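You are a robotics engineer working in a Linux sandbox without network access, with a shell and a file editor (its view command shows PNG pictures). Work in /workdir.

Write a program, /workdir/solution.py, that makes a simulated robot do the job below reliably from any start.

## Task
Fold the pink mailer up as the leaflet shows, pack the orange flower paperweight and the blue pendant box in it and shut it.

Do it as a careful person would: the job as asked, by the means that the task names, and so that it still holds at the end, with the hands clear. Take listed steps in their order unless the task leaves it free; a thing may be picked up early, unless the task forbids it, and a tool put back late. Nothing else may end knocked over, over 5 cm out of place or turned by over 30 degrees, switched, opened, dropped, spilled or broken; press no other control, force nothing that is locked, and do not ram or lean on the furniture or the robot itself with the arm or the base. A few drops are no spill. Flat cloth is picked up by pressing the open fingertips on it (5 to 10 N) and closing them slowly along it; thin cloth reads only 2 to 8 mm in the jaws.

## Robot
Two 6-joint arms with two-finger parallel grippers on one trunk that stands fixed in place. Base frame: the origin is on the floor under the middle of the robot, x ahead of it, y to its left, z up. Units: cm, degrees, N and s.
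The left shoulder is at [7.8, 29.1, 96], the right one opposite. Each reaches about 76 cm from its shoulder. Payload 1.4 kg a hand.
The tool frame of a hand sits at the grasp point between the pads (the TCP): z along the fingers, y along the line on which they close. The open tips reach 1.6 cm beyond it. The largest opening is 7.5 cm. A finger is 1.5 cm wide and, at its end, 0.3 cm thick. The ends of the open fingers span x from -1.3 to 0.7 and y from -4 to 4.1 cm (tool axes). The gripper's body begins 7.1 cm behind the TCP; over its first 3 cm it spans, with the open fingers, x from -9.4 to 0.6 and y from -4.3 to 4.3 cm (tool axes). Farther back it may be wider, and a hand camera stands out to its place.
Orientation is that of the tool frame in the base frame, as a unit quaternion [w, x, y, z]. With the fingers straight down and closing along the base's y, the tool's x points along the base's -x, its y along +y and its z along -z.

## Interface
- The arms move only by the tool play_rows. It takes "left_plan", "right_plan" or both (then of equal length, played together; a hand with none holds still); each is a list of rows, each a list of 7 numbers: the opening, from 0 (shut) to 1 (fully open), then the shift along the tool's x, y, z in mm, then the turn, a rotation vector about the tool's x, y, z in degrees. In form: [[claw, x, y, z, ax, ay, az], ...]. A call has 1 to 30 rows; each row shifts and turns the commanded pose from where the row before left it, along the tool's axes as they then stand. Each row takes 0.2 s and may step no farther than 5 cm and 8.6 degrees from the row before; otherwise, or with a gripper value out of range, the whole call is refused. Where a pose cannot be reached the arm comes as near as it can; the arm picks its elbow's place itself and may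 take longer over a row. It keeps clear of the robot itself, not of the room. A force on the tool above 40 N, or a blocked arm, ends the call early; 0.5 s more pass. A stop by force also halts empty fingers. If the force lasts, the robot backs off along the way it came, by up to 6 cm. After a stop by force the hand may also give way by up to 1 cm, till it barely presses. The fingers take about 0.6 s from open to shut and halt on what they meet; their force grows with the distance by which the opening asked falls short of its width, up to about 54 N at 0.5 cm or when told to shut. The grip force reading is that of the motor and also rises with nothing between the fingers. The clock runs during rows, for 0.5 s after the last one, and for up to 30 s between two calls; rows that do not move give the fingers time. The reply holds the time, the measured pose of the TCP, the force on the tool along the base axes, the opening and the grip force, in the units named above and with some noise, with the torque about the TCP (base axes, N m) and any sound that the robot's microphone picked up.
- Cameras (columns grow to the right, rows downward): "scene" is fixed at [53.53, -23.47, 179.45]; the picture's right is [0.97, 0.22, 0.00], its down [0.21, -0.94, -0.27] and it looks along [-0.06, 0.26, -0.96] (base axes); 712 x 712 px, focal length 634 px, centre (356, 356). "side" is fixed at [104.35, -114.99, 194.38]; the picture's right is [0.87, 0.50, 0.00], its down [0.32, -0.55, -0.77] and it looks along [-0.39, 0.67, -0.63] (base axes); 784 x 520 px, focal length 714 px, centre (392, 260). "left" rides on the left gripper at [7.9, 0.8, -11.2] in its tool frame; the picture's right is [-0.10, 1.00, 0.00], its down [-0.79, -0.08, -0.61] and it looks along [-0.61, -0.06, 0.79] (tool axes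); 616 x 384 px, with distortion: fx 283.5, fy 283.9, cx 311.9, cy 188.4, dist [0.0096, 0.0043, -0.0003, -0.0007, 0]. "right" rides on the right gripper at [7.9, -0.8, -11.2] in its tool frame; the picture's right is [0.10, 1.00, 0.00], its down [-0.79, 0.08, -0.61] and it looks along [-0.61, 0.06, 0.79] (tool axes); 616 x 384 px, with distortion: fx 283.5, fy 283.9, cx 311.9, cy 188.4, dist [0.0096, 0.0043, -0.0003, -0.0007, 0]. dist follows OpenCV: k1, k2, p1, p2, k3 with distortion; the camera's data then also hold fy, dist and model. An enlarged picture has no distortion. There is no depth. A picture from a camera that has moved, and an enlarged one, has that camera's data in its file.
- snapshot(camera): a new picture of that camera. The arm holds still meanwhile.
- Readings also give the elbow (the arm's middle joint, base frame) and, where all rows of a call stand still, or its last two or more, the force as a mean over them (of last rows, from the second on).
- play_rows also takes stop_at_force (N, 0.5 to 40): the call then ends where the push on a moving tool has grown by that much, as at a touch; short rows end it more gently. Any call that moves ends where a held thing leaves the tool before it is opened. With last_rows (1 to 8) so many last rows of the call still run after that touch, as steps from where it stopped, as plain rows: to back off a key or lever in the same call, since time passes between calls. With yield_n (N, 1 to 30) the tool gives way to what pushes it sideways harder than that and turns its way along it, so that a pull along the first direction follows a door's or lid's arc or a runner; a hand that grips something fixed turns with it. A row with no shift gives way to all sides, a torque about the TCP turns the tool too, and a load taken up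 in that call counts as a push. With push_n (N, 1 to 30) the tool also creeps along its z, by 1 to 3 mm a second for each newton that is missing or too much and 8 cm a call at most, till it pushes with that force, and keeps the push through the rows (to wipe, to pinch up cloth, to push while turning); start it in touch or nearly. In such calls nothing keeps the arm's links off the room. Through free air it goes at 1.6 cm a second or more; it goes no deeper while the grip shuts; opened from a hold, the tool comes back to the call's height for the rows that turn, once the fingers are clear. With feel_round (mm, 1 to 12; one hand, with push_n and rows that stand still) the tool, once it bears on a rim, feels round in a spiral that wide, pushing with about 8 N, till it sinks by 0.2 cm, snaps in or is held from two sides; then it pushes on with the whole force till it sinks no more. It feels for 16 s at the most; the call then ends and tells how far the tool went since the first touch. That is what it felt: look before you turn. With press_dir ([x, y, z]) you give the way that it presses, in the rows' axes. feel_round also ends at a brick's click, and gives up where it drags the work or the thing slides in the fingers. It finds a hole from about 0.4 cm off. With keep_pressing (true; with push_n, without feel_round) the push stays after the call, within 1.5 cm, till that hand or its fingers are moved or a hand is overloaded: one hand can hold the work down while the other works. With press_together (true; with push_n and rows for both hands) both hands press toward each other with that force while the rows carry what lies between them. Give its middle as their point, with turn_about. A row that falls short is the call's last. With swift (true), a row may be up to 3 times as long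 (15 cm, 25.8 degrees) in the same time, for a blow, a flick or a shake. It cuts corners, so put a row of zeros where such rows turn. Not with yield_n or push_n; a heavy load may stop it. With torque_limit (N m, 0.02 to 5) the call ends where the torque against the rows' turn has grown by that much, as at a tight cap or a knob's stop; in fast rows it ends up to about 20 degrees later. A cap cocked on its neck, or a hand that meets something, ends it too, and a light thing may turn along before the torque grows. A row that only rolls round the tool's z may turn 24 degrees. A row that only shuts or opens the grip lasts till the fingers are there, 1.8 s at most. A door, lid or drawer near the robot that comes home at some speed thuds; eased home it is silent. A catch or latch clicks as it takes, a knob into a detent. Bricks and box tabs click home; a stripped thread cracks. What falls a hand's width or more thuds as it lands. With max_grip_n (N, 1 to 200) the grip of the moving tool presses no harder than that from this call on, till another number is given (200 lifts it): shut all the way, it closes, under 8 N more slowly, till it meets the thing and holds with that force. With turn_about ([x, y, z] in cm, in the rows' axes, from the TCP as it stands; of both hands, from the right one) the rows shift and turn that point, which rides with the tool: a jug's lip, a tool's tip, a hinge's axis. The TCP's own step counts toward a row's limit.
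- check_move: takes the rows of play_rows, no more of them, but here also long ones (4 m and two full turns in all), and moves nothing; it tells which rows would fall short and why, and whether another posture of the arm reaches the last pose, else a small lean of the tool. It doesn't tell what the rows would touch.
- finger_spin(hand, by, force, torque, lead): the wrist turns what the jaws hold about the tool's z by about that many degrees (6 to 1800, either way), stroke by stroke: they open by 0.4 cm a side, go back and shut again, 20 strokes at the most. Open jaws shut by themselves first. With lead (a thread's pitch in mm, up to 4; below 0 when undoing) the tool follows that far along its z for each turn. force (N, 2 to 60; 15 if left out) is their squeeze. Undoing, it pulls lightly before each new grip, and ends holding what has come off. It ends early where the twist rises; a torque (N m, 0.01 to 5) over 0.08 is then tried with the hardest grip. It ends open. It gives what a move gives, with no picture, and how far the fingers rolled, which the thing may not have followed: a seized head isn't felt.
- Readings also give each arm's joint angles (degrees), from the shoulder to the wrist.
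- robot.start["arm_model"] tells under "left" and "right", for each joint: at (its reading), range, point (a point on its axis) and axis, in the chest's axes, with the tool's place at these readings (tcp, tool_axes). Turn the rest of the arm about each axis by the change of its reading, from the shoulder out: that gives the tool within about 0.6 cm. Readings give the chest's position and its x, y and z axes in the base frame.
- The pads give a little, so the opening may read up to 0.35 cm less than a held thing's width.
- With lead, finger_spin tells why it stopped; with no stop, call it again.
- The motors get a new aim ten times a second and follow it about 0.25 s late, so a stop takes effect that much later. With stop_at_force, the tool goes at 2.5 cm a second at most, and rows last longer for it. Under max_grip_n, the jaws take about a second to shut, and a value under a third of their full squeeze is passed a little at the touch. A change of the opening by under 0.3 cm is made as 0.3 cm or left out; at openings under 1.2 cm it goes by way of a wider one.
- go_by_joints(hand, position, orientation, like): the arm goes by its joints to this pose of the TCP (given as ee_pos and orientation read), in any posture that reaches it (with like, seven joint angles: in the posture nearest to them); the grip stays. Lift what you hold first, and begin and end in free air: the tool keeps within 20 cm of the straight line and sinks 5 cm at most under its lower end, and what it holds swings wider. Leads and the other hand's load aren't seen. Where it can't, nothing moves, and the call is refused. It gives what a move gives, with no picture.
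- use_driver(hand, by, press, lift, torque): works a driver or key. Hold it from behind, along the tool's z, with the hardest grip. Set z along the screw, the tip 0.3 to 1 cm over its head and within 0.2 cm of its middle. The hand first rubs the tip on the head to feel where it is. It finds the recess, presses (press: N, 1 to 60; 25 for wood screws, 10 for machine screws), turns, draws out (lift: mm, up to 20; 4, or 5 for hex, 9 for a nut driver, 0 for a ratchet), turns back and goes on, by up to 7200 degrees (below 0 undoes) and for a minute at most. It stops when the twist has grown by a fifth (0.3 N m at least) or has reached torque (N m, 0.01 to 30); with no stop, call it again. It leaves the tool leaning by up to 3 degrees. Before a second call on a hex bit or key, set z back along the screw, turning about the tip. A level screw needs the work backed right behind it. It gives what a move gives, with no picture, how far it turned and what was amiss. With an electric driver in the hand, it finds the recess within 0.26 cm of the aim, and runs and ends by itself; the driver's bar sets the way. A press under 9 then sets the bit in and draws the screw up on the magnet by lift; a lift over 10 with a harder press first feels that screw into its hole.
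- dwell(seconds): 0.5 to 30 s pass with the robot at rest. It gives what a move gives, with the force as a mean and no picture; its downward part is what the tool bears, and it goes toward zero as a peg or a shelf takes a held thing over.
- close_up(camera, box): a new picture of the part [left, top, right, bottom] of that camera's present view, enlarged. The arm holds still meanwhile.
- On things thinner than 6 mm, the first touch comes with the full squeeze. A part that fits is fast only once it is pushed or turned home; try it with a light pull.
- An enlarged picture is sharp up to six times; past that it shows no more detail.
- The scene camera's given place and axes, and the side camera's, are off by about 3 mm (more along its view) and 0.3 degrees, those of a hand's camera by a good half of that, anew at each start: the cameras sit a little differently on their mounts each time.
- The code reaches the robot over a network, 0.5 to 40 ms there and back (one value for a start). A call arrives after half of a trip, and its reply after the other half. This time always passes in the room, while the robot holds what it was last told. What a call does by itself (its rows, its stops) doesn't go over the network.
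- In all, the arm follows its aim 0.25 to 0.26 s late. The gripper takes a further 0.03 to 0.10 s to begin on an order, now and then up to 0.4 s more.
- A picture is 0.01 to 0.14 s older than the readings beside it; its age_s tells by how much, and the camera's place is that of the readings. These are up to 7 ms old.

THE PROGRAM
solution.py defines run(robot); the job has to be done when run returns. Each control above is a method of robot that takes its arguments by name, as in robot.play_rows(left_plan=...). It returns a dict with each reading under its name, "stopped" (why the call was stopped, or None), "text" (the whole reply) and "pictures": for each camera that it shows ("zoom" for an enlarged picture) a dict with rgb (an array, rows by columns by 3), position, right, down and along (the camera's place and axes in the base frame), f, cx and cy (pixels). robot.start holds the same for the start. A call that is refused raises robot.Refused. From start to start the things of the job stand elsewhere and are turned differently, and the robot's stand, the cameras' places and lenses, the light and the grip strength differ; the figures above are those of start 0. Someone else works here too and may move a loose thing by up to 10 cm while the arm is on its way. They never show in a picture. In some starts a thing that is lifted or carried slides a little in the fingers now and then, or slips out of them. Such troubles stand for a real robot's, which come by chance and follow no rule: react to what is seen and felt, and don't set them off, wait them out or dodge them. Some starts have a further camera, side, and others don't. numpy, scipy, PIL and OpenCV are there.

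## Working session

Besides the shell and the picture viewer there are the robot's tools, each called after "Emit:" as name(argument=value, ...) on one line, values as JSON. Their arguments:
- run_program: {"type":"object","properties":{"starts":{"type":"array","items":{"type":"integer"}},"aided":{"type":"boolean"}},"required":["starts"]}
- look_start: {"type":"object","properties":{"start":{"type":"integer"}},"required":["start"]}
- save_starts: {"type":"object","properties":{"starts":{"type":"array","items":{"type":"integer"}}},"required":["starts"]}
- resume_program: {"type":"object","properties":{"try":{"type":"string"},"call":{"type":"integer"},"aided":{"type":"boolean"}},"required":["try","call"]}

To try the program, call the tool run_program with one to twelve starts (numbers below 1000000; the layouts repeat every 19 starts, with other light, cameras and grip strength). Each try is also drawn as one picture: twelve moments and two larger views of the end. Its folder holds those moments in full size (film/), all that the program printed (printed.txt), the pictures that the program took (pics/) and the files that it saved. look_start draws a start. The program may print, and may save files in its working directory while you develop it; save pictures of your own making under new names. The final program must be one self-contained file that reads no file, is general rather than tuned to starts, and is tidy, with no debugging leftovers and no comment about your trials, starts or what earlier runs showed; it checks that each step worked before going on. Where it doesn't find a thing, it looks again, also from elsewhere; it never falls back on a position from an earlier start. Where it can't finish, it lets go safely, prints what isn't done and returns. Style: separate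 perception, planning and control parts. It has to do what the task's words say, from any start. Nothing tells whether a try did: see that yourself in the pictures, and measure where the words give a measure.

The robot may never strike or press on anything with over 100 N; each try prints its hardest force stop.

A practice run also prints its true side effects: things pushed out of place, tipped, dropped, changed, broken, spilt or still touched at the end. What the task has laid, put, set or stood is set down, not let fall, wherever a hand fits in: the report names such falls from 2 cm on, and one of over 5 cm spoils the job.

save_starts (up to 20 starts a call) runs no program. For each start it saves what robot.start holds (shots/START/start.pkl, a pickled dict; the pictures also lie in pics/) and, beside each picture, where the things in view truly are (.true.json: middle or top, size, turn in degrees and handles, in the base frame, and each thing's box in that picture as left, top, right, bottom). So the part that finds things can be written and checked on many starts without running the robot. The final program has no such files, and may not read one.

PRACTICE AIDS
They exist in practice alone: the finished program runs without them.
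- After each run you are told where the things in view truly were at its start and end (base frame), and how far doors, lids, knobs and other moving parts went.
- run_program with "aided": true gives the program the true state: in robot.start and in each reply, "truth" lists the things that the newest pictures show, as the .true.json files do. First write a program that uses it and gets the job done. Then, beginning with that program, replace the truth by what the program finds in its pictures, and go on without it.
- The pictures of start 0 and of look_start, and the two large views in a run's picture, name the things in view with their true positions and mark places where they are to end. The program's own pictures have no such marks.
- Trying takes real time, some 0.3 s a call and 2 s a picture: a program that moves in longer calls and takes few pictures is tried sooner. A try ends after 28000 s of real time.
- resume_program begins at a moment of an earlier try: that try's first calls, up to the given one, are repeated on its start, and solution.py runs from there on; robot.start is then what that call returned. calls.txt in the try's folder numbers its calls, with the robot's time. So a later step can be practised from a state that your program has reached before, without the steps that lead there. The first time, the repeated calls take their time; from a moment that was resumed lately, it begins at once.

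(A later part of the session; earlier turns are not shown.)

```bash
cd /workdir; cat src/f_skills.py
```

```text
# ============================================================================ control: skills

EMPTY = 0.1  # what shut jaws read with nothing between them
BACK_OFF = -4.5 * Z  # in the hand's axes


class Hands(Body):
    """Carries out plans."""

    def __init__(self, robot):
        super().__init__(robot)
        self.eyes = Eyes(robot, self.arms)
        self.helper, self.held, self.pinching, self.way_back = None, None, False, BACK_OFF
        self.failures = 0  # of the step in hand
        self.locked = set()  # the sides whose tabs have clicked home

    def approach(self, scene, hand, pose):
        """Brings a hand near the mailer, and makes sure that this hasn't been moved meanwhile."""
        self.travel(scene, hand, pose)
        if self.failures < 3 and not self.helper and not self.eyes.in_place(scene.mailer):
            raise Moved("the mailer isn't where it was")

    def rest(self, scene):
        """Takes both arms out of the way, the upper one first."""
        for hand in sorted(SIDE, key=lambda hand: -self.arms[hand].tip[2]) * 3:
            arm = self.arms[hand]
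            try:
                if not arm.at_rest:
                    self.travel(scene, hand, Pose(*forward(hand, REST), FULL_GAP))
                if arm.adrift:
                    self.send_afresh(hand)
            except (Stuck, self.robot.Refused):
                with suppress(Stuck):
                    self.move(hand, [arm.aim.but(3 * Z - 3 * arm.aim.R[:, 2], load=NO_LOAD)], step=1.5)

    def release(self, scene):
        """Frees both hands from whatever they hold or press on, the helping one last."""
        for hand in sorted(SIDE, key=lambda hand: hand == self.helper):
            arm = self.arms[hand]
            if scene.distance(arm.tip) < 5:
                with suppress(Stuck):
                    self.let_go(hand, min(arm.gap + 3, FULL_GAP))
                    self.move(hand, [arm.aim.but(3 * Z)], step=1.5)
        self.helper = None

    def enter(self, hand, poses, step=1.0):
        """Leads a hand exactly through poses at which it should meet nothing yet."""
        arm = self.arms[hand]
        self.trim(hand, 0.3, 1)
        self.move(hand, [*poses, poses[-1]], step)
        if np.linalg.norm(arm.tip - arm.aim.tip) > 1.8:
            raise Stuck(f"the {hand} hand met something on its way in")
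        self.trim(hand, 0.3, 1)

    def pinch(self, hand, force, thickness=CARD):
        """Shuts the jaws on card, and makes sure that they have it."""
        self.set_jaws(hand, 0, force)
        if not EMPTY < self.arms[hand].gap < thickness + 0.5:
            raise Stuck(f"the {hand} hand missed the card")

    def take_hold(self, scene, plan):
        hand, hold, poses = OTHER[plan.hand], plan.hold, plan.hold_poses
        self.approach(scene, hand, poses[0])
        self.helper, self.way_back = hand, (poses[0].tip - poses[1].tip) @ poses[1].R
        self.enter(hand, poses[1:2], 1.2)
        gap = 0 if hold.pinch else poses[1].gap
        if hold.pinch:
            self.pinch(hand, hold.pinch, hold.thickness)
        turning = [pose.but(gap=0) for pose in poses[2:5] if pose.load.any()]
        self.move(hand, [poses[1].but(gap=gap, load=-hold.press * Z), *turning], step=0.6, swing=3)
        self.held, self.pinching = self.arms[hand].aim, bool(hold.pinch)

    def let_go(self, hand, gap=PINCH_GAP, way=BACK_OFF):
        """Unloads a hand, opens it if it is shut on something, and draws it back."""
        arm = self.arms[hand]
        pose = arm.aim.but(load=NO_LOAD)
        if hand == self.helper:
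            self.helper, way = None, self.way_back
        if EMPTY < arm.gap < gap or arm.gap > max(pose.gap, EMPTY) + 0.1:
            self.move(hand, [pose] + [pose.but(gap=gap)] * 3, max_grip_n=200)
            pose = pose.but(gap=gap)
        self.move(hand, [pose, pose.but(pose.R @ way)], step=1.5)

    def work(self, hand, poses, step=1.0, swing=4.0, share=1.0, **options):
        """Moves the working hand, on past stops for card that leaves the jaws, while a helping hand takes up its sideways push."""
        arm = self.arms[hand]
        for _ in range(4):
            plans = {name: [] for name in (hand, self.helper) if name}
            for pose in poses:
                rows = arm.rows_along([pose], step, swing)
                plans[hand] += rows
                if self.helper:
                    plans[self.helper] += self.rows_to_resist(pose.tip, -share * pose.load[:3] * [1, 1, 0], len(rows))
            if self.play(plans, **options):
                return
            poses = poses[np.argmin([pose.distance(arm.aim.but(gap=arm.gap)) for pose in poses]):]

    def rows_to_resist(self, point, push, count):
        """Rows in which the helping hand builds up a push that acts at a point."""
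        helper, held = self.arms[self.helper], self.held
        twist = np.cross(point - held.tip, push) * self.pinching
        loads = np.linspace(helper.aim.load, np.r_[push[:2], held.load[2], twist], count + 1)[1:]
        return [row for load in loads for row in helper.rows_to(held.but(load=load))]

    def steer(self, hand, poses, most, tolerance=0.3, step=1.0, give_up=np.inf):
        """Leads the fingertips through poses, pushing harder, up to a limit, where they lag behind."""
        arm, extra = self.arms[hand], np.zeros(3)
        for pose in poses:
            for count in range(4):
                load = pose.load[:3] + extra
                load *= min(1, most / max(np.linalg.norm(load), 1e-6))
                self.work(hand, [pose.but(load=load)], step)
                lag = pose.tip - arm.tip
                extra = load - pose.load[:3] + 0.7 * np.linalg.solve(arm.compliance() + 0.08 * np.eye(3), lag)
                if np.linalg.norm(lag) < (tolerance if count == 0 or pose is poses[-1] else give_up / 2):
                    break
            if np.linalg.norm(lag) > give_up:
                raise Stuck(f"the {hand} hand is held up")

    def slide_in(self, hand, poses, most):
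        """Slides the fingertips through poses, easing them off the table where they jam on it; gives the lag that is left."""
        arm, load = self.arms[hand], np.zeros(3)
        self.move(hand, poses, step=0.9)
        for _ in range(5):
            lag = poses[-1].tip - arm.tip
            if np.linalg.norm(lag) < 0.45:
                break
            load += lag * [1.1, 1.1, 2.8]
            load *= min(1, most / np.linalg.norm(load))
            self.work(hand, [poses[-1].but(load=load)])
        return np.linalg.norm(poses[-1].tip - arm.tip)

    def push_along(self, hand, poses, pushes, force, lead=5):
        """Pushes the fingertips along a path, aiming just ahead of them, and harder, up to the given pushes, where they stall."""
        arm, path = self.arms[hand], finely([pose.but(load=push) for pose, push in zip(poses, pushes)], 0.25)
        tips, last = np.array([pose.tip for pose in path]), len(path) - 1
        at, push, aside, stalls = 0, force, np.zeros(3), 0
        while at < last - 1 and stalls < 6:
            aim = min(at + lead, last)
            way = unit(path[at].load[:3])
            self.work(hand, [path[aim].but(load=push * way + aside)], step=1.3, swing=6)
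            now = at + np.linalg.norm(tips[at:aim + 8] - arm.tip, axis=1).argmin()
            off, tangent = tips[now] - arm.tip, unit(tips[min(now + 2, last)] - tips[max(now - 2, 0)])
            aside = 0.7 * aside + 0.5 * np.linalg.solve(arm.compliance() + 0.08 * np.eye(3), off - tangent * (off @ tangent))
            aside /= max(np.linalg.norm(aside) / 2.5, 1)
            push = np.clip(push + 2.2 * (0.8 - min((now - at) / (aim - at), 1.3)), 0, max(np.linalg.norm(path[now].load), 6 + stalls))
            stalls = 0 if now > at + 1 else stalls + 1
            at = now

    def lift_edge(self, scene, plan):
        hand, low = plan.hand, plan.poses[1]
        down = -STRADDLE_PRESS * Z

        def rolled(angle, share=1.0):
            T = turn(plan.along, angle)
            tip = plan.foot + T @ (low.tip - plan.foot)
            return Pose(tip, T @ low.R, 0, np.r_[down, share * np.cross(plan.foot - tip, down)])

        self.approach(scene, hand, plan.poses[0])
        self.move(hand, [low.but(0.4 * Z), low.but(0.4 * Z)], step=1)
        self.trim(hand)
        self.move(hand, [low.but(load=-4 * Z), low.but(load=down)], step=1)
        self.set_jaws(hand, 0, (16, 19, 14)[self.failures % 3])
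        self.move(hand, [rolled(0, share) for share in (0.3, 0.6, 0.8, 1)] + [rolled(angle) for angle in np.arange(2.5, plan.roll + 2.6, 2.5)])
        self.wait(3)
        last, gap = self.arms[hand].aim, min(self.arms[hand].gap + 0.7, FULL_GAP)
        easing = [last.but(gap=gap + share * (FULL_GAP - gap), load=(1 - share) * last.load) for share in (0, 0, 0.15, 0.3, 0.45, 0.6, 0.8, 1)]
        self.move(hand, [*easing, plan.poses[-1].but(gap=FULL_GAP)], step=1.5, max_grip_n=200)

    def sweep(self, scene, plan):
        """Folds a panel well past its place and holds it there, so that it springs back to its place."""
        hand, entry = plan.hand, len(plan.poses) - len(plan.angles)
        self.take_hold(scene, plan)
        self.travel(scene, hand, plan.poses[0])
        self.trim(hand, 0.3, 1)
        if self.slide_in(hand, plan.poses[1:entry], 2 * plan.force + 2) > 1.6:
            raise Stuck(f"the fingertips didn't get behind the {plan.panel}")
        self.push_along(hand, plan.poses[entry - 1:], plan.pushes[:1] + plan.pushes, plan.force)
        self.wait(10)
        reached = np.argmin([np.linalg.norm(pose.tip - self.arms[hand].tip) for pose in plan.poses[entry:]])
        clear = np.abs(plan.angles - (SPRING_BACK * plan.angles[reached] - 22)).argmin()
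        back = plan.poses[entry + clear:entry + max(reached, clear + 1)][::-1]
        self.work(hand, [*back, back[-1].but(-0.5 * unit(plan.pushes[clear]) - 5 * back[-1].R[:, 2])], step=1.5)
        self.let_go(self.helper)

    def turn_pinched(self, hand, poses, grip, swing):
        """Pinches card at the first pose, turns it through the others, holds it there, and lets go of it on the way back."""
        self.pinch(hand, grip)
        turning = [pose.but(gap=0) for pose in poses[1:]]
        self.work(hand, turning, step=0.6, swing=swing)
        self.wait(10)
        self.work(hand, turning[-2:-4:-1], step=0.6, swing=swing)
        self.let_go(hand, poses[0].gap)

    def turn_by_ear(self, scene, plan):
        self.take_hold(scene, plan)
        for mailer, poses in plan.strokes:
            self.travel(scene.having(mailer), plan.hand, poses[0])
            self.enter(plan.hand, poses[1:3], 0.9)
            self.turn_pinched(plan.hand, poses[2:], 45, 3)
        self.let_go(self.helper)

    def turn_flap(self, scene, plan):
        self.take_hold(scene, plan)
        self.travel(scene, plan.hand, plan.poses[0])
        self.enter(plan.hand, plan.poses[1:2], 1.2)
        self.turn_pinched(plan.hand, plan.poses[1:], 35, 4)
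        self.let_go(self.helper)

    def squeeze_flap(self, scene, plan):
        hand, poses = plan.hand, plan.poses
        if plan.hold:
            self.take_hold(scene, plan)
        self.approach(scene, hand, poses[0])
        self.trim(hand)
        self.work(hand, poses[1:plan.astride], step=0.5, max_grip_n=20)
        self.steer(hand, poses[plan.astride:plan.shut], 13, tolerance=0.45, step=0.5, give_up=1.4)
        self.work(hand, [poses[plan.shut]] * 3 + poses[plan.shut:plan.held + 1], step=0.6, swing=3, max_grip_n=25)
        self.wait(10)
        self.work(hand, [pose for pose in poses[plan.held + 1:] for _ in range(2)], max_grip_n=200)
        if plan.hold:
            self.let_go(self.helper)

    def shut_lid(self, scene, plan):
        hand, (above, near, *closing, away) = plan.hand, plan.poses
        self.approach(scene, hand, above)
        self.trim(hand)
        self.move(hand, [near], step=0.6, max_grip_n=25)
        self.steer(hand, closing, 9, step=0.4, give_up=3.2)
        self.work(hand, [closing[-1].but(load=-force * Z) for force in (10, 10, 18, 18)])
        self.wait(30)
        self.work(hand, [closing[-1].but(load=NO_LOAD)] + [away.but(-3.7 * Z)] * 3 + [away], max_grip_n=200)

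    def slip(self, plan, mailer):
        """How far the mailer has slid during the work on a side; makes sure that the lid doesn't lean over that side's way."""
        seen = self.eyes.glance(mailer)
        if plan.propped and seen.folds[BACK] > 90 and self.failures < 3:
            raise Stuck("the back ear has slid in the jaws")
        return seen.origin - mailer.origin

    def crease_top(self, scene, plan, slip):
        hand, poses = plan.hand, [pose.but(slip) for pose in plan.creasing]
        inward = -scene.mailer.way(outward(hand), 0)
        self.travel(scene, hand, poses[0])
        self.trim(hand, 0.3, 1)
        self.move(hand, poses[1:3], step=1)
        self.steer(hand, poses[3:4], 5)
        outer, top, inner = side_flap(hand)
        slip = self.slip(plan, scene.mailer.folded({outer: 10, top: 9, inner: 33}))
        poses = [pose.but(slip) for pose in poses]
        self.steer(hand, poses[4:-1], 5)
        presses = [poses[-2].but(load=side * inward - down * Z) for down, side in ((6, 3), (12, 6), (18, 9), (24, 10), (28, 8))]
        self.work(hand, [pose for press in presses for pose in (press, press)] + [poses[-1].but(load=3 * inward - 26 * Z)], share=0.7)
        self.wait(10)
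        last = poses[-1]
        self.work(hand, [last, last.but(2 * Z), last.but(3 * Z - 4 * last.R[:, 2])])

    def short_of_helper(self, hand, start, goal):
        """The pose, as far from one toward another as may be, in which the working arm's wrist just clears the helping one's."""
        arm, helper = self.arms[hand], self.arms[self.helper]
        poses = [start.toward(goal, share) for share in np.linspace(1, 0.5, 11)]
        is_clear = lambda pose: (arm_clearance(arm.sent_balls(pose), helper.sent_balls(self.held)) > -0.9
                                 and arm_clearance(arm.balls(pose), helper.balls(self.held)) > -1.6)
        return next(filter(is_clear, poses), poses[-1])

    def roll_in(self, scene, plan, slip):
        """Rolls a creased side flap in and rocks the jaws on it; tells whether its tab clicked home."""
        hand, arm = plan.hand, self.arms[plan.hand]
        self.travel(scene, hand, plan.rolling[0].but(slip))
        self.trim(hand)
        self.steer(hand, [pose.but(slip) for pose in plan.rolling[1:]], 6, step=0.6)
        other_clicks = 0 if plan.propped else min(self.clicks, 1)
        level, farthest = (pose.but(slip) for pose in plan.rocking)
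        for grip in (12, 15, 19, 15):
            if plan.propped and grip == 15:  # the back ear has to make way for the wall's top
                self.held = self.held.turned(scene.mailer.at(0, HALF_DEPTH), turn(scene.mailer.way(1, 0), SNUG - PROPPED))
            tilted = self.short_of_helper(hand, level, farthest)
            self.work(hand, [tilted.but(gap=arm.gap + 0.6)] * 2, swing=3, max_grip_n=200)
            self.work(hand, [tilted] * 3, max_grip_n=grip)
            for _ in range(2):  # one stroke lifts the tab over the base, the other sinks it into its slot
                self.work(hand, [level.but((arm.tip - level.tip) * Z + 0.2 * Z, load=level.load + np.r_[3 * Z, 0, 0, 0])] * 2, swing=2)
                self.work(hand, [tilted.but(load=tilted.load - np.r_[1.5 * min(1 + self.failures, 3) * Z, 0, 0, 0])] * 2, swing=2)
                if self.clicks > other_clicks:
                    break
            if self.clicks > other_clicks:
                break
        self.work(hand, [level.but(load=NO_LOAD)], swing=2)
        self.let_go(hand, PINCH_GAP if self.clicks > other_clicks else FULL_GAP)
        return self.clicks > other_clicks

    def fold_side(self, scene, plan):
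        """Creases and rolls in a side flap, following the mailer where it slides meanwhile."""
        self.take_hold(scene, plan)
        standing = scene.mailer.folded({BACK: PROPPED} if plan.propped else {})

        def followed():
            slip = self.slip(plan, standing)
            return scene.having(standing.put(standing.place + slip)), plan, slip

        if plan.creasing:
            self.crease_top(*followed())
            standing = standing.folded(dict(zip(side_flap(plan.hand), CREASED)))
        if self.roll_in(*followed()):
            self.locked.update(SIDE if self.clicks > 1 else [plan.hand])
        self.let_go(self.helper)

    def shift(self, scene, plan):
        hand, poses = plan.hand, plan.poses
        self.approach(scene, hand, poses[0])
        self.enter(hand, poses[1:2], 1.5)
        self.pinch(hand, 20)
        self.move(hand, [pose.but(gap=0) for pose in poses[2:]], step=1.5, swing=4)
        self.let_go(hand, way=(poses[0].tip - poses[1].tip) @ poses[1].R)

    def pull_out(self, scene, plan):
        hand, (above, *sliding) = plan.hand, plan.poses
        pull = np.r_[TABLE_FRICTION * 2 * DRAG_PRESS * unit(sliding[-1].tip - sliding[0].tip), 0, 0, 0]
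        self.take_hold(scene, plan)
        self.travel(scene, hand, above)
        self.move(hand, [sliding[0].but(load=NO_LOAD), sliding[0]] + [pose.but(load=pose.load + pull) for pose in sliding + sliding[-1:]], step=0.5)
        self.let_go(hand)
        self.let_go(self.helper)

    def drag(self, scene, plan, press=DRAG_PRESS):
        routes = {"left": plan.poses, "right": plan.hold_poses}
        self.travel(scene, "left", routes["left"][0])
        self.approach(scene, "right", routes["right"][0])

        def pressed(poses):
            sliding = [b.but(load=press * (TABLE_FRICTION * unit(b.tip - a.tip) - Z)) for a, b in zip(poses[1:], poses[2:])]
            return [poses[1], poses[1].but(load=-press * Z), *sliding, sliding[-1], poses[-1], poses[-1].but(3 * Z)]

        self.move_both({hand: pressed(poses) for hand, poses in routes.items()}, step=0.8)

    def take_item(self, scene, plan, spot):
        """Grips an item, after looking on the way down whether it is still in its place; gives the hand's pose."""
        hand, item, arm = plan.hand, plan.item, self.arms[plan.hand]
        above, take = plan.poses[:2]
        self.travel(scene, hand, above)
        for lower in (take.but(2.8 * Z), None):
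            seen = spot(self.eyes.view(hand), item.name) or spot(self.eyes.view("scene"), item.name)
            off = np.inf if seen is None else np.linalg.norm(seen.foot - item.foot)
            if self.failures < (5 if seen else 2) and (seen or lower) and (off > 1.5 or item.name == BOX and abs(wrap(seen.yaw - item.yaw, 180)) > 12):
                raise Moved(f"the {item.name} isn't where it was")
            if off < 1.5:
                take = plan.poses[1].but(take.R[:, 1] * ((seen.foot - item.foot) @ take.R[:, 1]))
            self.move(hand, [take.but(2.8 * Z) if lower else take] * 2, step=1.5 if lower else 0.8)
            self.trim(hand, 0.15 if lower else 0.2, 1 + bool(lower))
        if arm.tip[2] < take.tip[2] + 0.7:
            self.set_jaws(hand, 0, 14)
        if arm.aim.gap or not plan.is_held(arm.gap):
            scene.misses.append(take)
            self.move(hand, [take] * 3 + [above], step=1.5, max_grip_n=200)
            raise Stuck(f"the jaws missed the {item.name}")
        return take

    def carry(self, scene, plan, spot):
        """Takes an item and sets it down: in its new place, or back in the old one if the way there is barred."""
        hand, arm = plan.hand, self.arms[plan.hand]
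        above, _, over, put = plan.poses
        take = self.take_item(scene, plan, spot)
        holds = lambda: plan.is_held(arm.gap)
        for high, low in ((over, put), (above, take)):
            with suppress(Stuck):
                self.move(hand, [arm.aim.but(max(above.tip[2] - arm.aim.tip[2], 0) * Z, gap=0)], step=1.5)
                if holds():
                    self.travel(plan.others, hand, high.but(gap=0), plan.cargo)
                    self.trim(hand, 0.2, 1)
                if holds():
                    return self.set_down(hand, low)
        raise Stuck(f"the {plan.item.name} " + ("can't be set down" if holds() else "slipped out"))

    def set_down(self, hand, pose):
        arm = self.arms[hand]
        self.move(hand, [pose.but(2.5 * Z, gap=0)] * 2, step=1.2)
        self.trim(hand, 0.2, 1)
        self.move(hand, [pose.but(-0.45 * Z, gap=0)] * 2, step=0.6)
        for gap in arm.gap + np.array([1.1, 0.35]):  # jaws that open against the walls would lift the tray
            free = pose.but(gap=min(gap, FULL_GAP))
            self.move(hand, [free] * 3, max_grip_n=200)
            if arm.gap > free.gap - 0.15:
                break
        self.move(hand, [free.but((TABLE + CARRYING + 0.5 - pose.tip[2]) * Z)], step=1.2)
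```

```bash
cd /workdir && cat src/e_order.py; python3 tools/brief.py 109_start132 | cut -c1-220 | tail -45
```

```text
# ============================================================================ planning: what comes next, and where

FLAT_PLACE, TRAY_PLACE, LID_PLACE = (38, 12, -78), (43, 14, -82), (44, 12, -80)  # where the arms reach well
TIPPED = {LID: 34, TUCK: 84}
FRONT_EARS, BACK_EARS = ("left front ear", "right front ear"), ("left back ear", "right back ear")
SHUT = {LID: 91, TUCK: 88, **dict.fromkeys(WINGS, 90)}
SPLAYED = dict.fromkeys(FRONT_EARS, -40)  # by the side flaps, when the front wall is folded far over
RAISED, WELL_RAISED = 10, 21  # the folds from which a fingertip fits under a panel's edge, barely and with ease


class Step:
    """One thing to do to the mailer: its planner, the skill that carries the plan out, and the folds that it should leave."""

    def __init__(self, name, planner, skill, folds, place):
        self.name, self.planner, self.skill, self.folds, self.place = name, planner, skill, folds, place


def find_place(scene, planner, favourite, elsewhere):
    """A free place for the mailer, near a favourite one, at which a step is easy; else the least hard one."""
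    places = favourite + np.array([(x, y, yaw) for x in range(-14, 9, 2) for y in range(-36, 16, 3) for yaw in range(-48, 49, 8)])
    room = scene.room_for(places)
    rank = np.linalg.norm((places - favourite) * [1, 0.5, 0.35], axis=1) + beyond(-room, -4, 1.2) + np.where(room < 0.6, np.inf, 0)
    rank[stride(places, scene.mailer.place) < 5 * elsewhere] = np.inf
    best, least, chance = scene.mailer.place, np.inf, np.random.default_rng(0)
    for count in range(130):
        if least < (EASY + min(count, 10) if count < 50 else FAIR):
            break
        if count % 65 < 25 and np.isfinite(rank.min()):
            place = places[rank.argmin()]
            rank += 8 * np.exp(-(stride(places, place) / 4.5) ** 2)
            rank[(places == place).all(1)] = np.inf
        else:
            nearby = best + chance.normal(0, [1.5, 2, 7], (40, 3))
            place = nearby[np.minimum(scene.room_for(nearby), 0.4).argmax()]
        cost = planner(scene.having(scene.mailer.put(place))).cost + 50 * max(-scene.room_for(place), 0)
        if cost < least:
            best, least = place, cost
    return best


def lift_step(panel, roll):
    return Step(f"raise the edge of the {panel}", lambda scene: plan_lift_edge(scene, panel, roll), "lift_edge", {panel: 16}, FLAT_PLACE)


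def front_wall_step(folds, tries):
    name, lift = "fold up the front wall", lift_step(FRONT, 42)
    if folds[FRONT] < (WELL_RAISED if tries[lift.name] < min(2 + tries[name], 5) else RAISED):
        return lift
    if folds[FRONT] < 83:
        return Step(name, lambda scene: plan_front_wall(scene, 157 + 3 * min(tries[name], 2)), "sweep", {FRONT: 92, **SPLAYED}, FLAT_PLACE)
    return None


def plan_back_ear_lift(scene):
    """Raises the edge of that ear by which the back wall is easier to fold up."""
    plans = []
    for ear in BACK_EARS:
        plans.append(plan_lift_edge(scene, ear, 36))
        plans[-1].cost = max(plans[-1].cost, plan_back_wall(scene.having(scene.mailer.folded({ear: 16})), ear).cost)
    return cheapest(plans)


def back_wall_step(folds, tries, enough=38):
    name, ears = "fold up the back wall", [ear for ear in BACK_EARS if folds[ear] < 55]
    if folds[BACK] > (enough if tries[name] < 3 else 28) or not ears:
        return None
    ear = max(ears, key=folds.get)
    if folds[ear] < RAISED and folds[BACK] < 14:
        return Step("raise the edge of a back ear", plan_back_ear_lift, "lift_edge", dict.fromkeys(BACK_EARS, 8), FLAT_PLACE)
    return Step(name, lambda scene: plan_back_wall(scene, ear), "turn_by_ear", {BACK: 44, ear: 27}, FLAT_PLACE)


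def ear_step(folds, tries):
    for side in SIDE:
        if sum(folds[panel] for panel in side_flap(side)) < RAISED:
            return lift_step(side + " inner wall", 40)
    if tries["fold up the back wall"] < 2 and (step := back_wall_step(folds, tries, 30)):
        return step
    for ear in FRONT_EARS + BACK_EARS[::-1]:
        if folds[ear] < 76:
            name = "fold in the " + ear
            return Step(name, lambda scene: plan_ear(scene, ear, 152 + 4 * min(tries[name], 2)), "sweep", {ear: 89}, TRAY_PLACE)
    return None


def roll_step(name, side):
    return Step(name, lambda scene: plan_side(scene, side), "fold_side", {BACK: 90, **dict(zip(side_flap(side), ROLLED))}, TRAY_PLACE)


def side_step(folds, tries, locked):
    for side in ("right", "left"):
        if sum(folds[panel] for panel in side_flap(side)) < RAISED:
            return lift_step(side + " inner wall", 40)
        if not is_rolled(folds, side):
            return roll_step(f"roll in the {side} side", side)
    for side in ("right", "left"):
        name = f"seat the {side} side's tab"
        if side not in locked and tries[name] < 3:
            return roll_step(name, side)
    return None


def wing_step(folds, tries, enough=80):
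    for wing in WINGS:
        name = "fold in the " + wing
        if folds[wing] < 45:
            return Step("bend the " + wing, lambda scene: plan_turn_wing(scene, wing, 108), "turn_flap", {wing: 62}, LID_PLACE)
        if folds[wing] < (enough if tries[name] < 3 else 70):
            return Step(name, lambda scene: plan_squeeze_wing(scene, wing), "squeeze_flap", {wing: 90}, LID_PLACE)
    return None


def plan_tip_lid(scene):
    """The mailer is hard to move once its lid is tipped, so its place has to do for shutting too."""
    plan = plan_squeeze_tuck_flap(scene, 62)
    plan.cost = max(plan.cost, plan_shut(scene.having(scene.mailer.folded(TIPPED))).cost)
    return plan


def tuck_flap_step(folds):
    wings = {wing: folds[wing] for wing in WINGS}
    if folds[TUCK] < 35:
        return Step("bend the tuck flap", lambda scene: plan_turn_tuck_flap(scene, 104), "turn_flap", {TUCK: 55, **wings}, LID_PLACE)
    if folds[TUCK] < 66:
        return Step("fold in the tuck flap", plan_squeeze_tuck_flap, "squeeze_flap", {TUCK: 78, **wings}, LID_PLACE)
    return Step("tip the lid", plan_tip_lid, "squeeze_flap", {**TIPPED, **wings}, LID_PLACE)


def lid_step(folds, tries):
    if folds[LID] < 20:
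        return wing_step(folds, tries, 78) or tuck_flap_step(folds)
    if folds[LID] < 60 and folds[TUCK] < 70 and tries["tip the lid again"] <= tries["shut the lid"]:
        return Step("tip the lid again", plan_tip_lid, "squeeze_flap", {**TIPPED, LID: max(folds[LID], TIPPED[LID])}, None)
    if folds[LID] < 83:
        return Step("shut the lid", plan_shut, "shut_lid", SHUT, None)
    for flap in (TUCK, *WINGS):
        if folds[flap] < (60 if flap == TUCK else 35):
            raise Stuck(f"the {flap} sticks out")
    name, slope = "press the lid home", 180 - folds[BACK] - folds[LID]
    return Step(name, plan_shut, "shut_lid", SHUT, None) if slope > (-0.5 if tries[name] < 3 else 2) else None
=> 46.5,23.8,-114 #57
lift front wall @57 mv [ 40 15 -78] (drag6.5) => 43.3,20.9,-100 #67
(drag6.2) => 40.7,16.6,-83 #78
(drag6.1) => 40.1,15.5,-80 #88
[l5] => 40.0,15.4,-80 #103
lift front wall @103 [l5] => 39.7,15.2,-80 #118
lift front wall @118 mv [ 40 21 -78] (drag6.1) => 40.1,19.5,-78 #128
[l5] => 39.7,19.4,-79 #143
lift front wall @143 [l5] => 39.8,19.2,-78 #157
lift front wall @157 mv [ 38 12 -86] (drag6.1) => 38.6,13.5,-85 #166
[l5] => 39.2,13.2,-84 FW=20 #180
front wall @180 mv [ 40 15 -78] (drag6.1) => 39.6,14.3,-81 #190
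[r33] => 39.6,14.3,-81 FW=95 RFE=-42 LFE=-42 #230
raise the edge of a back ear @230 [l23] => 39.5,14.1,-81 LBE=18 #245
back wall @245 [l23] => 39.6,14.3,-81 LBE=28 BW=41 #276
lift left inner wall @276 [l3] => 39.7,14.5,-81 LIW=22 ERR [0.66, 0.09, -0.21] LIW-13 #291
lift left inner wall @291 [l3] => 39.9,14.2,-81 LIW=42 #306
lift right inner wall @306 [l3] => 39.9,14.5,-81 RIW=21 #321
left front ear @321 [l11] => 40.2,14.4,-82 FW=86 LFE=97 #355
right front ear @355 mv [ 43 17 -82] (shift0.1) => 42.2,16.8,-82 #369
[r5] => 42.3,16.8,-83 RFE=92 #403
right back ear @403 [r25] => 42.3,16.7,-83 RBE=89 #435
left back ear @435 [l7] => 42.3,16.7,-83 LBE=92 #465
roll in the right side @465 mv [ 43 23 -82] (shift0.1) => 42.2,22.7,-82 #479
[r23] <538 ['heard: click']> => 41.9,21.8,-80 BW=90 RFE=89 RIW=99 ROW=90 RWT=80 #549
roll in the left side @549 [l27] => 42.5,21.2,-81 LFE=89 LIW=33 #635
roll in the left side @635 [l27] => 42.9,20.3,-82  ERR [0.59, -0.03, -0.06] LWT+9 LIW-9 #724
roll in the left side @724 mv [ 43 14 -82] (shift0.1) => 42.9,14.2,-82  ERR [0.55, 0.04, 0.25] LWT+9 LIW-9 #738
[l21] => 43.0,13.8,-82  ERR [0.56, 0.02, 0.37] LWT+9 LIW-9 #822
roll in the left side @822 [l20] => 42.8,13.7,-81  ERR [0.52, -0.02, 0.09] LWT+9 LIW-10 #907
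roll in the left side @907 mv [ 43 8 -82] (shift0.1) => 42.8,8.0,-82  ERR [0.54, 0.06, -0.6] LWT+9 LIW-10 #919
[l18] => 43.4,7.3,-84  ERR [0.58, 0.09, 0.16] LWT+9 LIW-10 #1002
roll in the left side @1002 [l21] => 44.1,6.8,-85  ERR [0.54, 0.02, 0.07] LWT+9 LIW-10 #1085
 !!STUCK failed to roll in the left side
```

```bash
cd /workdir && cat src/g_job.py
```

```text
# ============================================================================ the job

SWINGS = (-25, 30)  # outward and inward


class Job:
    """Looks, chooses the next step, has it done, and looks again."""

    def __init__(self, robot):
        self.hands = Hands(robot)
        self.eyes, self.scene = self.hands.eyes, None
        self.board, self.items, self.packed = None, {}, False

    @property
    def mailer(self):
        return self.scene.mailer

    def stages(self):
        return [
            ("find the things", self.get_ready),
            ("free the blank", self.free_blank),
            ("fold up the front wall", lambda: self.work_through(front_wall_step)),
            ("fold up the back wall", lambda: self.work_through(back_wall_step)),
            ("fold in the ears", lambda: self.work_through(ear_step)),
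            ("roll in the sides", lambda: self.work_through(lambda folds, tries: side_step(folds, tries, self.hands.locked))),
            ("pack the paperweight and the pendant box", self.pack),
            ("fold in the lid's wings", lambda: self.work_through(wing_step)),
            ("tuck the lid in", lambda: self.work_through(lid_step)),
        ]

    # ---------------------------------------------------------------- looking

    def level(self, point):
        """The height of what would carry an item at a place."""
        on_board = self.board and self.board.block().distance(np.r_[point[:2], TABLE]) < 0.3
        return TABLE + (BOARD_HEIGHT if on_board else CARD if self.in_tray(point) else 0)

    def in_tray(self, point):
        return (np.abs((point - self.mailer.origin) @ self.mailer.axes)[:2] < [WALL_U, HALF_DEPTH]).all()

    def spot(self, view, name):
        rim = np.array([self.mailer.at(u, v, 5.3) for u, v in product((-7.7, 7.7), (-4.9, 4.9))])
        return find_item(view, name, self.level, rim)

    def note_item(self, item):
        if item and (not self.scene.table or self.scene.table.distance(item.foot) < 0):
            self.items[item.name] = item
            self.scene.things[item.name] = item.block()
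            return item
        return None

    def note_loose_things(self, view):
        """Takes in whatever a view from above shows of the leaflet, the board and the items."""
        leaflet, known = find_leaflet(view, self.mailer), self.scene.things.get("leaflet")
        if leaflet and known and np.linalg.norm(leaflet.centre - known.centre) < 15:
            self.scene.things["leaflet"] = leaflet
        self.board = find_board(view, self.board)
        if self.board:
            self.scene.things["board"] = self.board.block()
        for name in SEATS:
            self.note_item(self.spot(view, name))

    def note_furniture(self, view):
        if leaflet := find_leaflet(view, self.mailer) or self.scene.things.get("leaflet"):
            corner, axes = find_table(view, leaflet, self.mailer.origin)
            self.scene.things.update(leaflet=leaflet, wall=Block((-TABLE_WIDTH - 30, -10, 0), (-TABLE_WIDTH, 80, 120), corner, axes))
            self.scene.table = Block((-TABLE_WIDTH, 0, -99), (0, 60, 99), corner, axes)

    def swing_arms(self, angle):
        """Swings the resting arms about their shoulders, those that have room for it."""
        if angle == 0:
            return self.hands.rest(self.scene)
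        posture = REST + [angle, 0, 0, 0, 0, 0]
        for hand in SIDE:
            room = self.scene.clearance(arm_balls(hand, posture, FULL_GAP), other=self.hands.arms[OTHER[hand]].balls())
            if room > 2 and (self.scene.table or angle > 0):
                with suppress(Stuck):
                    self.hands.travel(self.scene, hand, Pose(*forward(hand, posture), FULL_GAP))

    def views_from_above(self):
        """Views of the whole table, with the arms at rest and then swung either way."""
        for angle in (0, *SWINGS):
            self.swing_arms(angle)
            yield self.eyes.view("scene")

    def views_from_aside(self):
        """Views from the resting hands, tilted up to see the back of the table, and set right by the mailer in them."""
        for hand, tilt in product(("right", "left"), (-22, -8)):
            self.hands.rest(self.scene)
            tip, R = forward(hand, REST)
            with suppress(Stuck):
                self.hands.travel(self.scene, hand, Pose(tip, R @ turn(Y, tilt), FULL_GAP))
            yield aimed(self.eyes.view(hand), self.mailer, 3, (5, 4, 3, 2, 1))

    def views_of(self, points):
        """Ever more views of some places, and then of the whole table."""
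        for point in points:
            yield self.eyes.view("scene", point, 16)
            for hand in SIDE:
                plan = plan_viewpoint(self.scene, hand, point, 30)
                if plan.cost < FAIR:
                    with suppress(Stuck):
                        self.hands.travel(self.scene, hand, plan.poses[0])
                    view = self.eyes.view(hand)
                    self.hands.rest(self.scene)
                    yield view
        yield from self.views_from_above()

    def locate(self, name, near=None):
        """Looks for an item, near a place, on the board and in the mailer, till it is seen."""
        points = [near, self.board and self.board.foot, self.mailer.origin]
        for view in self.views_of(point for point in points if point is not None):
            if self.note_item(self.spot(view, name)):
                self.hands.rest(self.scene)
                return self.items[name]
        self.hands.rest(self.scene)
        raise Stuck(f"the {name} isn't to be seen")

    def survey(self):
        """Finds everything from above, or else from aside."""
        for view in self.views_from_above():
            self.scene.mailer = fit_place(view, search_mailer(view, self.mailer, range(-180, 180, 4)))
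            self.note_furniture(view)
            self.note_loose_things(view)
            if self.scene.table and self.board and len(self.items) == len(SEATS) and agreement(view, self.mailer, 0.5)[0] > 0.4:
                return
        if not self.scene.table:
            leaflet = next(filter(None, (find_leaflet(aside, self.mailer) for aside in self.views_from_aside())), None)
            if not leaflet:
                raise Stuck("the table and the leaflet aren't to be seen")
            self.scene.things["leaflet"] = leaflet
            self.note_furniture(view)

    def calibrate(self):
        """Looks at the flat blank with each hand's camera in several postures, and learns where the hands truly are."""
        for _ in range(3):
            self.hands.rest(self.scene)
            self.scene.mailer = self.find_mailer(self.eyes.view_of(self.mailer))[0]
            shots = [("scene", self.eyes.as_given("scene", self.mailer.at(0, 6), 27))]
            for hand in SIDE:
                for pose in plan_tour(self.scene, hand):
                    with suppress(Stuck):
                        self.hands.travel(self.scene, hand, pose)
                        self.hands.wait(0.5)
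                        shots.append((hand, self.eyes.as_given(hand)))
                self.hands.rest(self.scene)
            if self.eyes.in_place(self.mailer) and np.median(self.eyes.calibrate(self.mailer, shots)) > 0.6:
                self.scene.misreadings = {hand: arm.misreading for hand, arm in self.hands.arms.items()}
                return
        raise Stuck("the hands' cameras don't agree on where the mailer lies")

    def get_ready(self):
        self.scene = Scene(Mailer((40, 0), -90), {})
        self.survey()
        self.calibrate()
        for name in SEATS.keys() - self.items.keys():
            with suppress(Stuck):
                self.locate(name)
        self.look()

    def find_mailer(self, view, other_folds=()):
        """The mailer, folded as thought or else in another way, as a view from above shows it; and that view, or a new one if it has moved."""
        shapes = [self.mailer, self.mailer.folded(dict(other_folds))][:1 + bool(other_folds)]
        likeness = lambda pair: agreement(pair[1], pair[0])[0]
        best = max(((fit_place(view, shape), view) for shape in shapes), key=likeness)
        if likeness(best) > 0.6:
            return best
        whole = self.eyes.view("scene")
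        found = [fit_place(whole, search_mailer(whole, shape, range(-100, 101, 4), 17)) for shape in shapes]
        views = [self.eyes.view_of(mailer) for mailer in found]
        return max(best, *((fit_place(again, mailer), again) for mailer, again in zip(found, views)), key=likeness)

    def see_mailer(self, doubtful, swing):
        """How the mailer lies and is folded, seen with the resting arms swung by an angle; None if the views don't bear that out."""
        self.swing_arms(swing)
        mailer, above = self.find_mailer(self.eyes.view_of(self.mailer), doubtful)
        self.hands.rest(self.scene)
        others = [self.eyes.view_of(mailer, hand) for hand in SIDE]
        for angle in SWINGS:
            if any(all(is_covered(view, mailer, panel) for view in (above, *others[2:])) for panel in doubtful):
                self.swing_arms(angle)
                others.append(self.eyes.view_of(mailer))
        self.hands.rest(self.scene)
        mailer = fit_mailer(above, others, mailer, doubtful)
        return mailer if agreement(above, mailer)[0] > 0.3 else None

    def look(self, doubtful=()):
        """Takes the arms out of the way and sees how the mailer lies and is folded, and where the items are.

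        doubtful gives the panels that have been worked on, with the folds that they have if not those thought.
        """
        self.hands.rest(self.scene)
        mailer = next(filter(None, (self.see_mailer(doubtful, swing) for swing in (0, *SWINGS))), None)
        if not mailer:
            raise Stuck("the mailer isn't to be seen lying on its base")
        for side in self.hands.locked:  # its inner folds are better known than they are seen
            if mailer.folds[side + " outer wall"] > 75:
                mailer = mailer.folded(dict(zip(side_flap(side)[1:], ROLLED[1:])))
        self.scene.mailer = mailer
        if not self.packed:
            self.note_loose_things(self.eyes.view("scene"))

    # ---------------------------------------------------------------- folding

    def free_blank(self):
        """Slides the blank from under the leaflet's stand, if that rests on it."""
        for _ in range(4):
            if self.scene.things["leaflet"].distance(rim_points(self.mailer, slice(None))[0] + 0.5 * Z).min() > 0.3:
                return
            self.attempt(Step("pull the blank from under the leaflet", plan_pull_out, "pull_out", {}, None))

    def move_mailer(self, goal):
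        """Takes the mailer toward a place, leg by leg, as long as that gets it nearer."""
        setbacks = 0
        while (left := stride(self.mailer.place, goal)) > 2 and setbacks < 3:
            plan = plan_move(self.scene, goal)
            if plan.cost > RISKY:
                return
            (self.hands.drag if plan.hold_poses else self.hands.shift)(self.scene, plan)
            self.scene.mailer = self.mailer.put(plan.end)
            self.look()
            setbacks += stride(self.mailer.place, goal) > left - 1

    def make_room(self, planner, favourite, elsewhere=False):
        """A plan for a step, for which the mailer is first moved if it has to be, or if the step keeps failing where it is."""
        plan = planner(self.scene)
        for again in (False, True):
            if favourite is not None and (plan.cost > (FAIR if again else EASY) or elsewhere and not again):
                self.move_mailer(find_place(self.scene, planner, favourite, elsewhere and not again))
                plan = planner(self.scene)
        if plan.cost > RISKY:
            raise Stuck("the arms can't get at it")
        return plan

    def attempt(self, step, elsewhere=False):
        try:
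            plan = self.make_room(step.planner, step.place, elsewhere)
            getattr(self.hands, step.skill)(self.scene, plan)
        except Stuck as trouble:
            print(f"Trying to {step.name}: {trouble}")
            self.hands.release(self.scene)
            self.look(step.folds)
        else:
            before = {panel: self.mailer.folds[panel] for panel in step.folds}
            self.scene.mailer = self.mailer.folded(step.folds)
            self.look(before)

    def work_through(self, next_step):
        """Takes steps, each chosen by the folds as they are seen, till none is left."""
        tries = Counter()
        while step := next_step(self.mailer.folds, tries):
            if tries[step.name] == 6:
                raise Stuck(f"failed to {step.name}")
            self.hands.failures = tries[step.name]
            self.attempt(step, tries[step.name] in (2, 4))
            tries[step.name] += 1

    # ---------------------------------------------------------------- packing

    def is_packed(self, item):
        return all(self.in_tray(corner) for corner in item.corners())

    def next_carry(self, loose):
        """The plan that brings an item into the tray, or first to a place from which that is easier."""
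        def planner(scene):
            plan = cheapest(plan_packing(scene, item) for item in loose)
            return plan if plan.cost < EASY else cheapest([plan, plan_parking(scene, plan.item)])

        return self.make_room(planner, TRAY_PLACE)

    def pack(self):
        """Carries the items into the tray till both are seen lying in it."""
        places = {name: self.items[name].foot if name in self.items else None for name in SEATS}
        self.hands.failures = 0
        for _ in range(12):
            items = [self.locate(name, place) for name, place in places.items()]
            places = {item.name: item.foot for item in items}
            loose = [item for item in items if not self.is_packed(item)]
            if not loose:
                self.packed = True
                for name in SEATS:
                    del self.scene.things[name]
                return
            try:
                plan = self.next_carry(loose)
                self.hands.carry(self.scene, plan, self.spot)
                places[plan.item.name] = plan.foot
                del self.scene.things[plan.item.name]
                self.hands.failures = 0
            except Stuck as trouble:
                print(f"Trying to pack: {trouble}")
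                self.hands.failures += 1
                self.hands.release(self.scene)
            self.look()
        raise Stuck("failed to pack " + " and ".join(item.name for item in loose))


def run(robot):
    job = Job(robot)
    stages = job.stages()
    for done, (_, stage) in enumerate(stages):
        try:
            stage()
        except Stuck as trouble:
            job.hands.release(job.scene)
            job.hands.rest(job.scene)
            print(f"Stopped: {trouble}. Not done: " + "; ".join(name for name, _ in stages[done:]) + ".")
            return
    print("The mailer is folded, packed and shut" + ("." if job.hands.clicks > 1 else ", but a side's tab wasn't heard to click home."))
```

```bash
cd /workdir && grep -n "^def \|^class " src/e_steps.py; sed -n '/^def crease_top_stations/,/^def plan_turn/p' src/e_steps.py | head -120; grep -n "CREASED\s*=\|ROLLED\s*=\|PROPPED" src/e_steps.py | head -4
```

```text
11:def angle_between(a, b):
15:def beyond(x, limit, width):
19:def rise(R, way):
24:def wedge(R, way):
29:def whichever(R):
33:def upright(width):
37:def with_jaws(closing, pointing):
42:def swung(attitudes, axis, angles):
50:def on_face(point, normal, gap=0.0):
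54:def outward(panel):
59:def side_flap(side):
63:def pushing(mailer, panel, u, v, also=()):
81:def round_the_edge(first, panel):
90:def under_the_edge(mailer, panel, spots, liking, attitudes=None):
96:class Hold:
103:def pressing_base(mailer, spots, states, front=-HALF_DEPTH):
115:def pinching(mailer, panel, spots, states, press=3.0):
128:def holding_blank(mailer, s, states):
133:def pinching_side(mailer, side, states):
146:class Plan:
156:def plan_alone(scene, hand, stations, attitudes=None):
161:def plan_with_help(scene, hand, stations, holds, attitudes=None):
178:def cheapest(plans):
193:def plan_lift_edge(scene, panel, roll):
216:def fold_angles(start, top, step):
220:def as_sweep(plan, mailer, panel, angles, force, limits):
227:def plan_front_wall(scene, top):
252:def about_back_crease(mailer, angle):
256:def ear_stroke(mailer, ear, top):
273:def plan_back_wall(scene, ear, top=88):
286:def plan_ear(scene, ear, top):
304:def propping(mailer, ear, states):
318:def crease_top_stations(mailer, side):
335:def is_rolled(folds, side):
340:def roll_stations(mailer, side):
368:def plan_side(scene, side):
386:def holding_tray(mailer, hand, states):
392:def plan_turn(scene, hand, panel, spot, leans, top):
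407:def plan_turn_wing(scene, wing, top):
412:def plan_turn_tuck_flap(scene, top):
416:def astride_lid(mailer, flap, stroke):
428:def along_lid(mailer, leans):
433:def plan_squeeze_wing(scene, wing):
447:def plan_squeeze_tuck_flap(scene, tipped=None):
468:def plan_shut(scene):
def crease_top_stations(mailer, side):
    """Shut fingers raise a side flap from under its edge, and end lying across the top of its outer wall."""
    s, (outer, top, inner), v = outward(side), side_flap(side), -1
    out = mailer.way(s, 0)
    touching = (outer, top, inner, side + " front ear", side + " back ear")
    leaning = lambda lean: swung(swung(with_jaws(out, -Z), np.cross(Z, out), [lean]), Z, range(-36, 37, 6))
    liking = lambda R: (R[..., 0] @ out / 0.4) ** 2
    station = lambda place, lean, state: Station(place, liking, 0, state, touching, steady=3, attitudes=leaning(lean))
    stations = [station(mailer.at(s * u, v, height), 42, mailer) for u, height in ((21.3, 2.7), (21, 0.7), (18.6, 0.7))]
    for folds, reach, lean in (((12, 8, 36), 2.8, 45), ((32, 8, 38), 2.7, 55), ((55, 8, 36), 2.6, 65), ((78, 7, 33), 2.6, 75), ((90, 10, 45), 2.4, 80), ((90, 12, 58), 2.2, 83)):
        state = mailer.folded(dict(zip((outer, top, inner), folds)))
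        stations.append(station(on_face(state.on(inner, s * (INNER_U + reach), v), -state.facing(inner), CARD / 2), lean, state))
    stations.append(station(mailer.at(s * 7.1, v, 6.6), 83, mailer.folded({outer: 90, top: 17, inner: 75})).straining(-28 * Z - 9 * out))
    stations.append(station(mailer.at(s * 6.8, v, 5.9), 80, mailer.folded({outer: 90, top: 90, inner: 40})).straining(-26 * Z - 3 * out))
    return stations


def is_rolled(folds, side):
    outer, top, inner = (folds[panel] for panel in side_flap(side))
    return outer > 75 and top + inner > 160


def roll_stations(mailer, side):
    """Open jaws take a creased side flap between them, stand its outer wall up and swing its inner wall down."""
    s, (outer, top, inner) = outward(side), side_flap(side)
    out = mailer.way(s, 0)
    touching = (outer, top, inner, side + " front ear", side + " back ear")
    forward_leans = swung(with_jaws(out, -Z), mailer.way(1, 0), range(0, 45, 3))
    inward = lambda tilt: Z * sin(tilt) - out * cos(tilt)

    def station(place, tilt, gap, state, load):
        return Station(place, lambda R: (R[..., 2, 0] / 0.9) ** 2, gap, state, touching, load, 3, turn(np.cross(Z, out), tilt), forward_leans)

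    home = station(mailer.at(s * 8.4, 0, 2.4), -5, 1.5, mailer.folded(dict(zip(side_flap(side), ROLLED))), -1.5 * out)
    if is_rolled(mailer.folds, side):
        return [station(mailer.at(s * 8.3, 0, height), 0, gap, mailer, NO_LOAD) for height, gap in ((7.7, 4), (2.4, 4), (2.4, 2.2))] + [home]
    stations, start = [], mailer.folds[outer]
    for angle, reach, spare, force, tilt in ((start, 7.5, 0.9, 0, 38), (start, 3.8, 0.8, 0, 38), (start / 2 + 45, 3.8, 0, 2, 41), (90, 3.9, 0, 3.5, 44)):
        state = mailer.folded({outer: angle})
        outer_tip = state.on(outer, s * (WALL_U + reach), 0, -CARD / 2 - spare)
        stations.append(station(outer_tip + inward(tilt) * FULL_GAP / 2, tilt, FULL_GAP, state, force * state.facing(outer)))
    stations.append(station(outer_tip + inward(42) * 2.9, 42, 5.8, state, force * state.facing(outer)))
    for swing, reach, tilt in ((88, 3.8, 32), (115, 3.7, 20), (135, 3.6, 10), (150, 3.5, 4), (163, 3.4, 0)):
        state = mailer.folded({outer: 90, top: 0.55 * swing, inner: 0.45 * swing})
        inner_tip = state.on(inner, s * (INNER_U + reach), 0, -CARD)
        gap = (WALL_U + CARD / 2 - (inner_tip - mailer.origin) @ out) / cos(tilt)
        stations.append(station(inner_tip - inward(tilt) * gap / 2, tilt, gap, state, -3 * out - 1.5 * Z))
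    return stations + [home]


def plan_side(scene, side):
    """Creases a side flap's top unless that is done, and rolls the flap in."""
    outer, top, inner = side_flap(side)
    s, mailer = outward(side), scene.mailer
    standing = mailer.folded({BACK: PROPPED + 2})
    first = crease_top_stations(standing, side) if mailer.folds[top] < 30 else []
    second = roll_stations(standing.folded(dict(zip(side_flap(side), CREASED))) if first else standing, side)
    second[0].steady = 0
    states = [second[k].mailer for k in (3, 6, 8) if k < len(second)]
    propped = mailer.folds[OTHER[side] + " outer wall"] < 80
    holds = [propping(mailer, OTHER[side] + " back ear", states)] if propped else pinching_side(mailer, OTHER[side], states)
    plan = plan_with_help(scene, side, first + second, holds)
    plan.propped = propped
    plan.creasing, plan.rolling, last = plan.poses[:len(first)], plan.poses[len(first):-1], plan.poses[-1]
    plan.rocking = [Pose(last.tip - mailer.way(s * shift, 0), turn(mailer.way(0, s), tilt) @ last.R, 0, last.load) for shift, tilt in ((0, 7), (0.4, -7))]
    return plan


def holding_tray(mailer, hand, states):
    """The holds by which a hand keeps the finished tray in place."""
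    s = outward(hand)
    return pinching(mailer, FRONT, [(s * u, -8.2) for u in (3, -3, 5.5)], states) + pinching_side(mailer, hand, states)


def plan_turn(scene, hand, panel, spot, leans, top):
186:PROPPED = 85  # the back wall's angle at which its ear fits under a side wall's top, and its wing is clear of it
188:CREASED, ROLLED = (52, 55, 36), (90, 80, 100)  # the folds of a side flap
310:    steps = [(angle, force, mailer.folded({BACK: angle})) for angle, force in zip(np.linspace(start, PROPPED, 4)[1:], (6, 11, 13))]
311:    for angle, force, state in steps + [(SNUG, 13, states[-1])] + [(PROPPED, 13, state) for state in states]:
```

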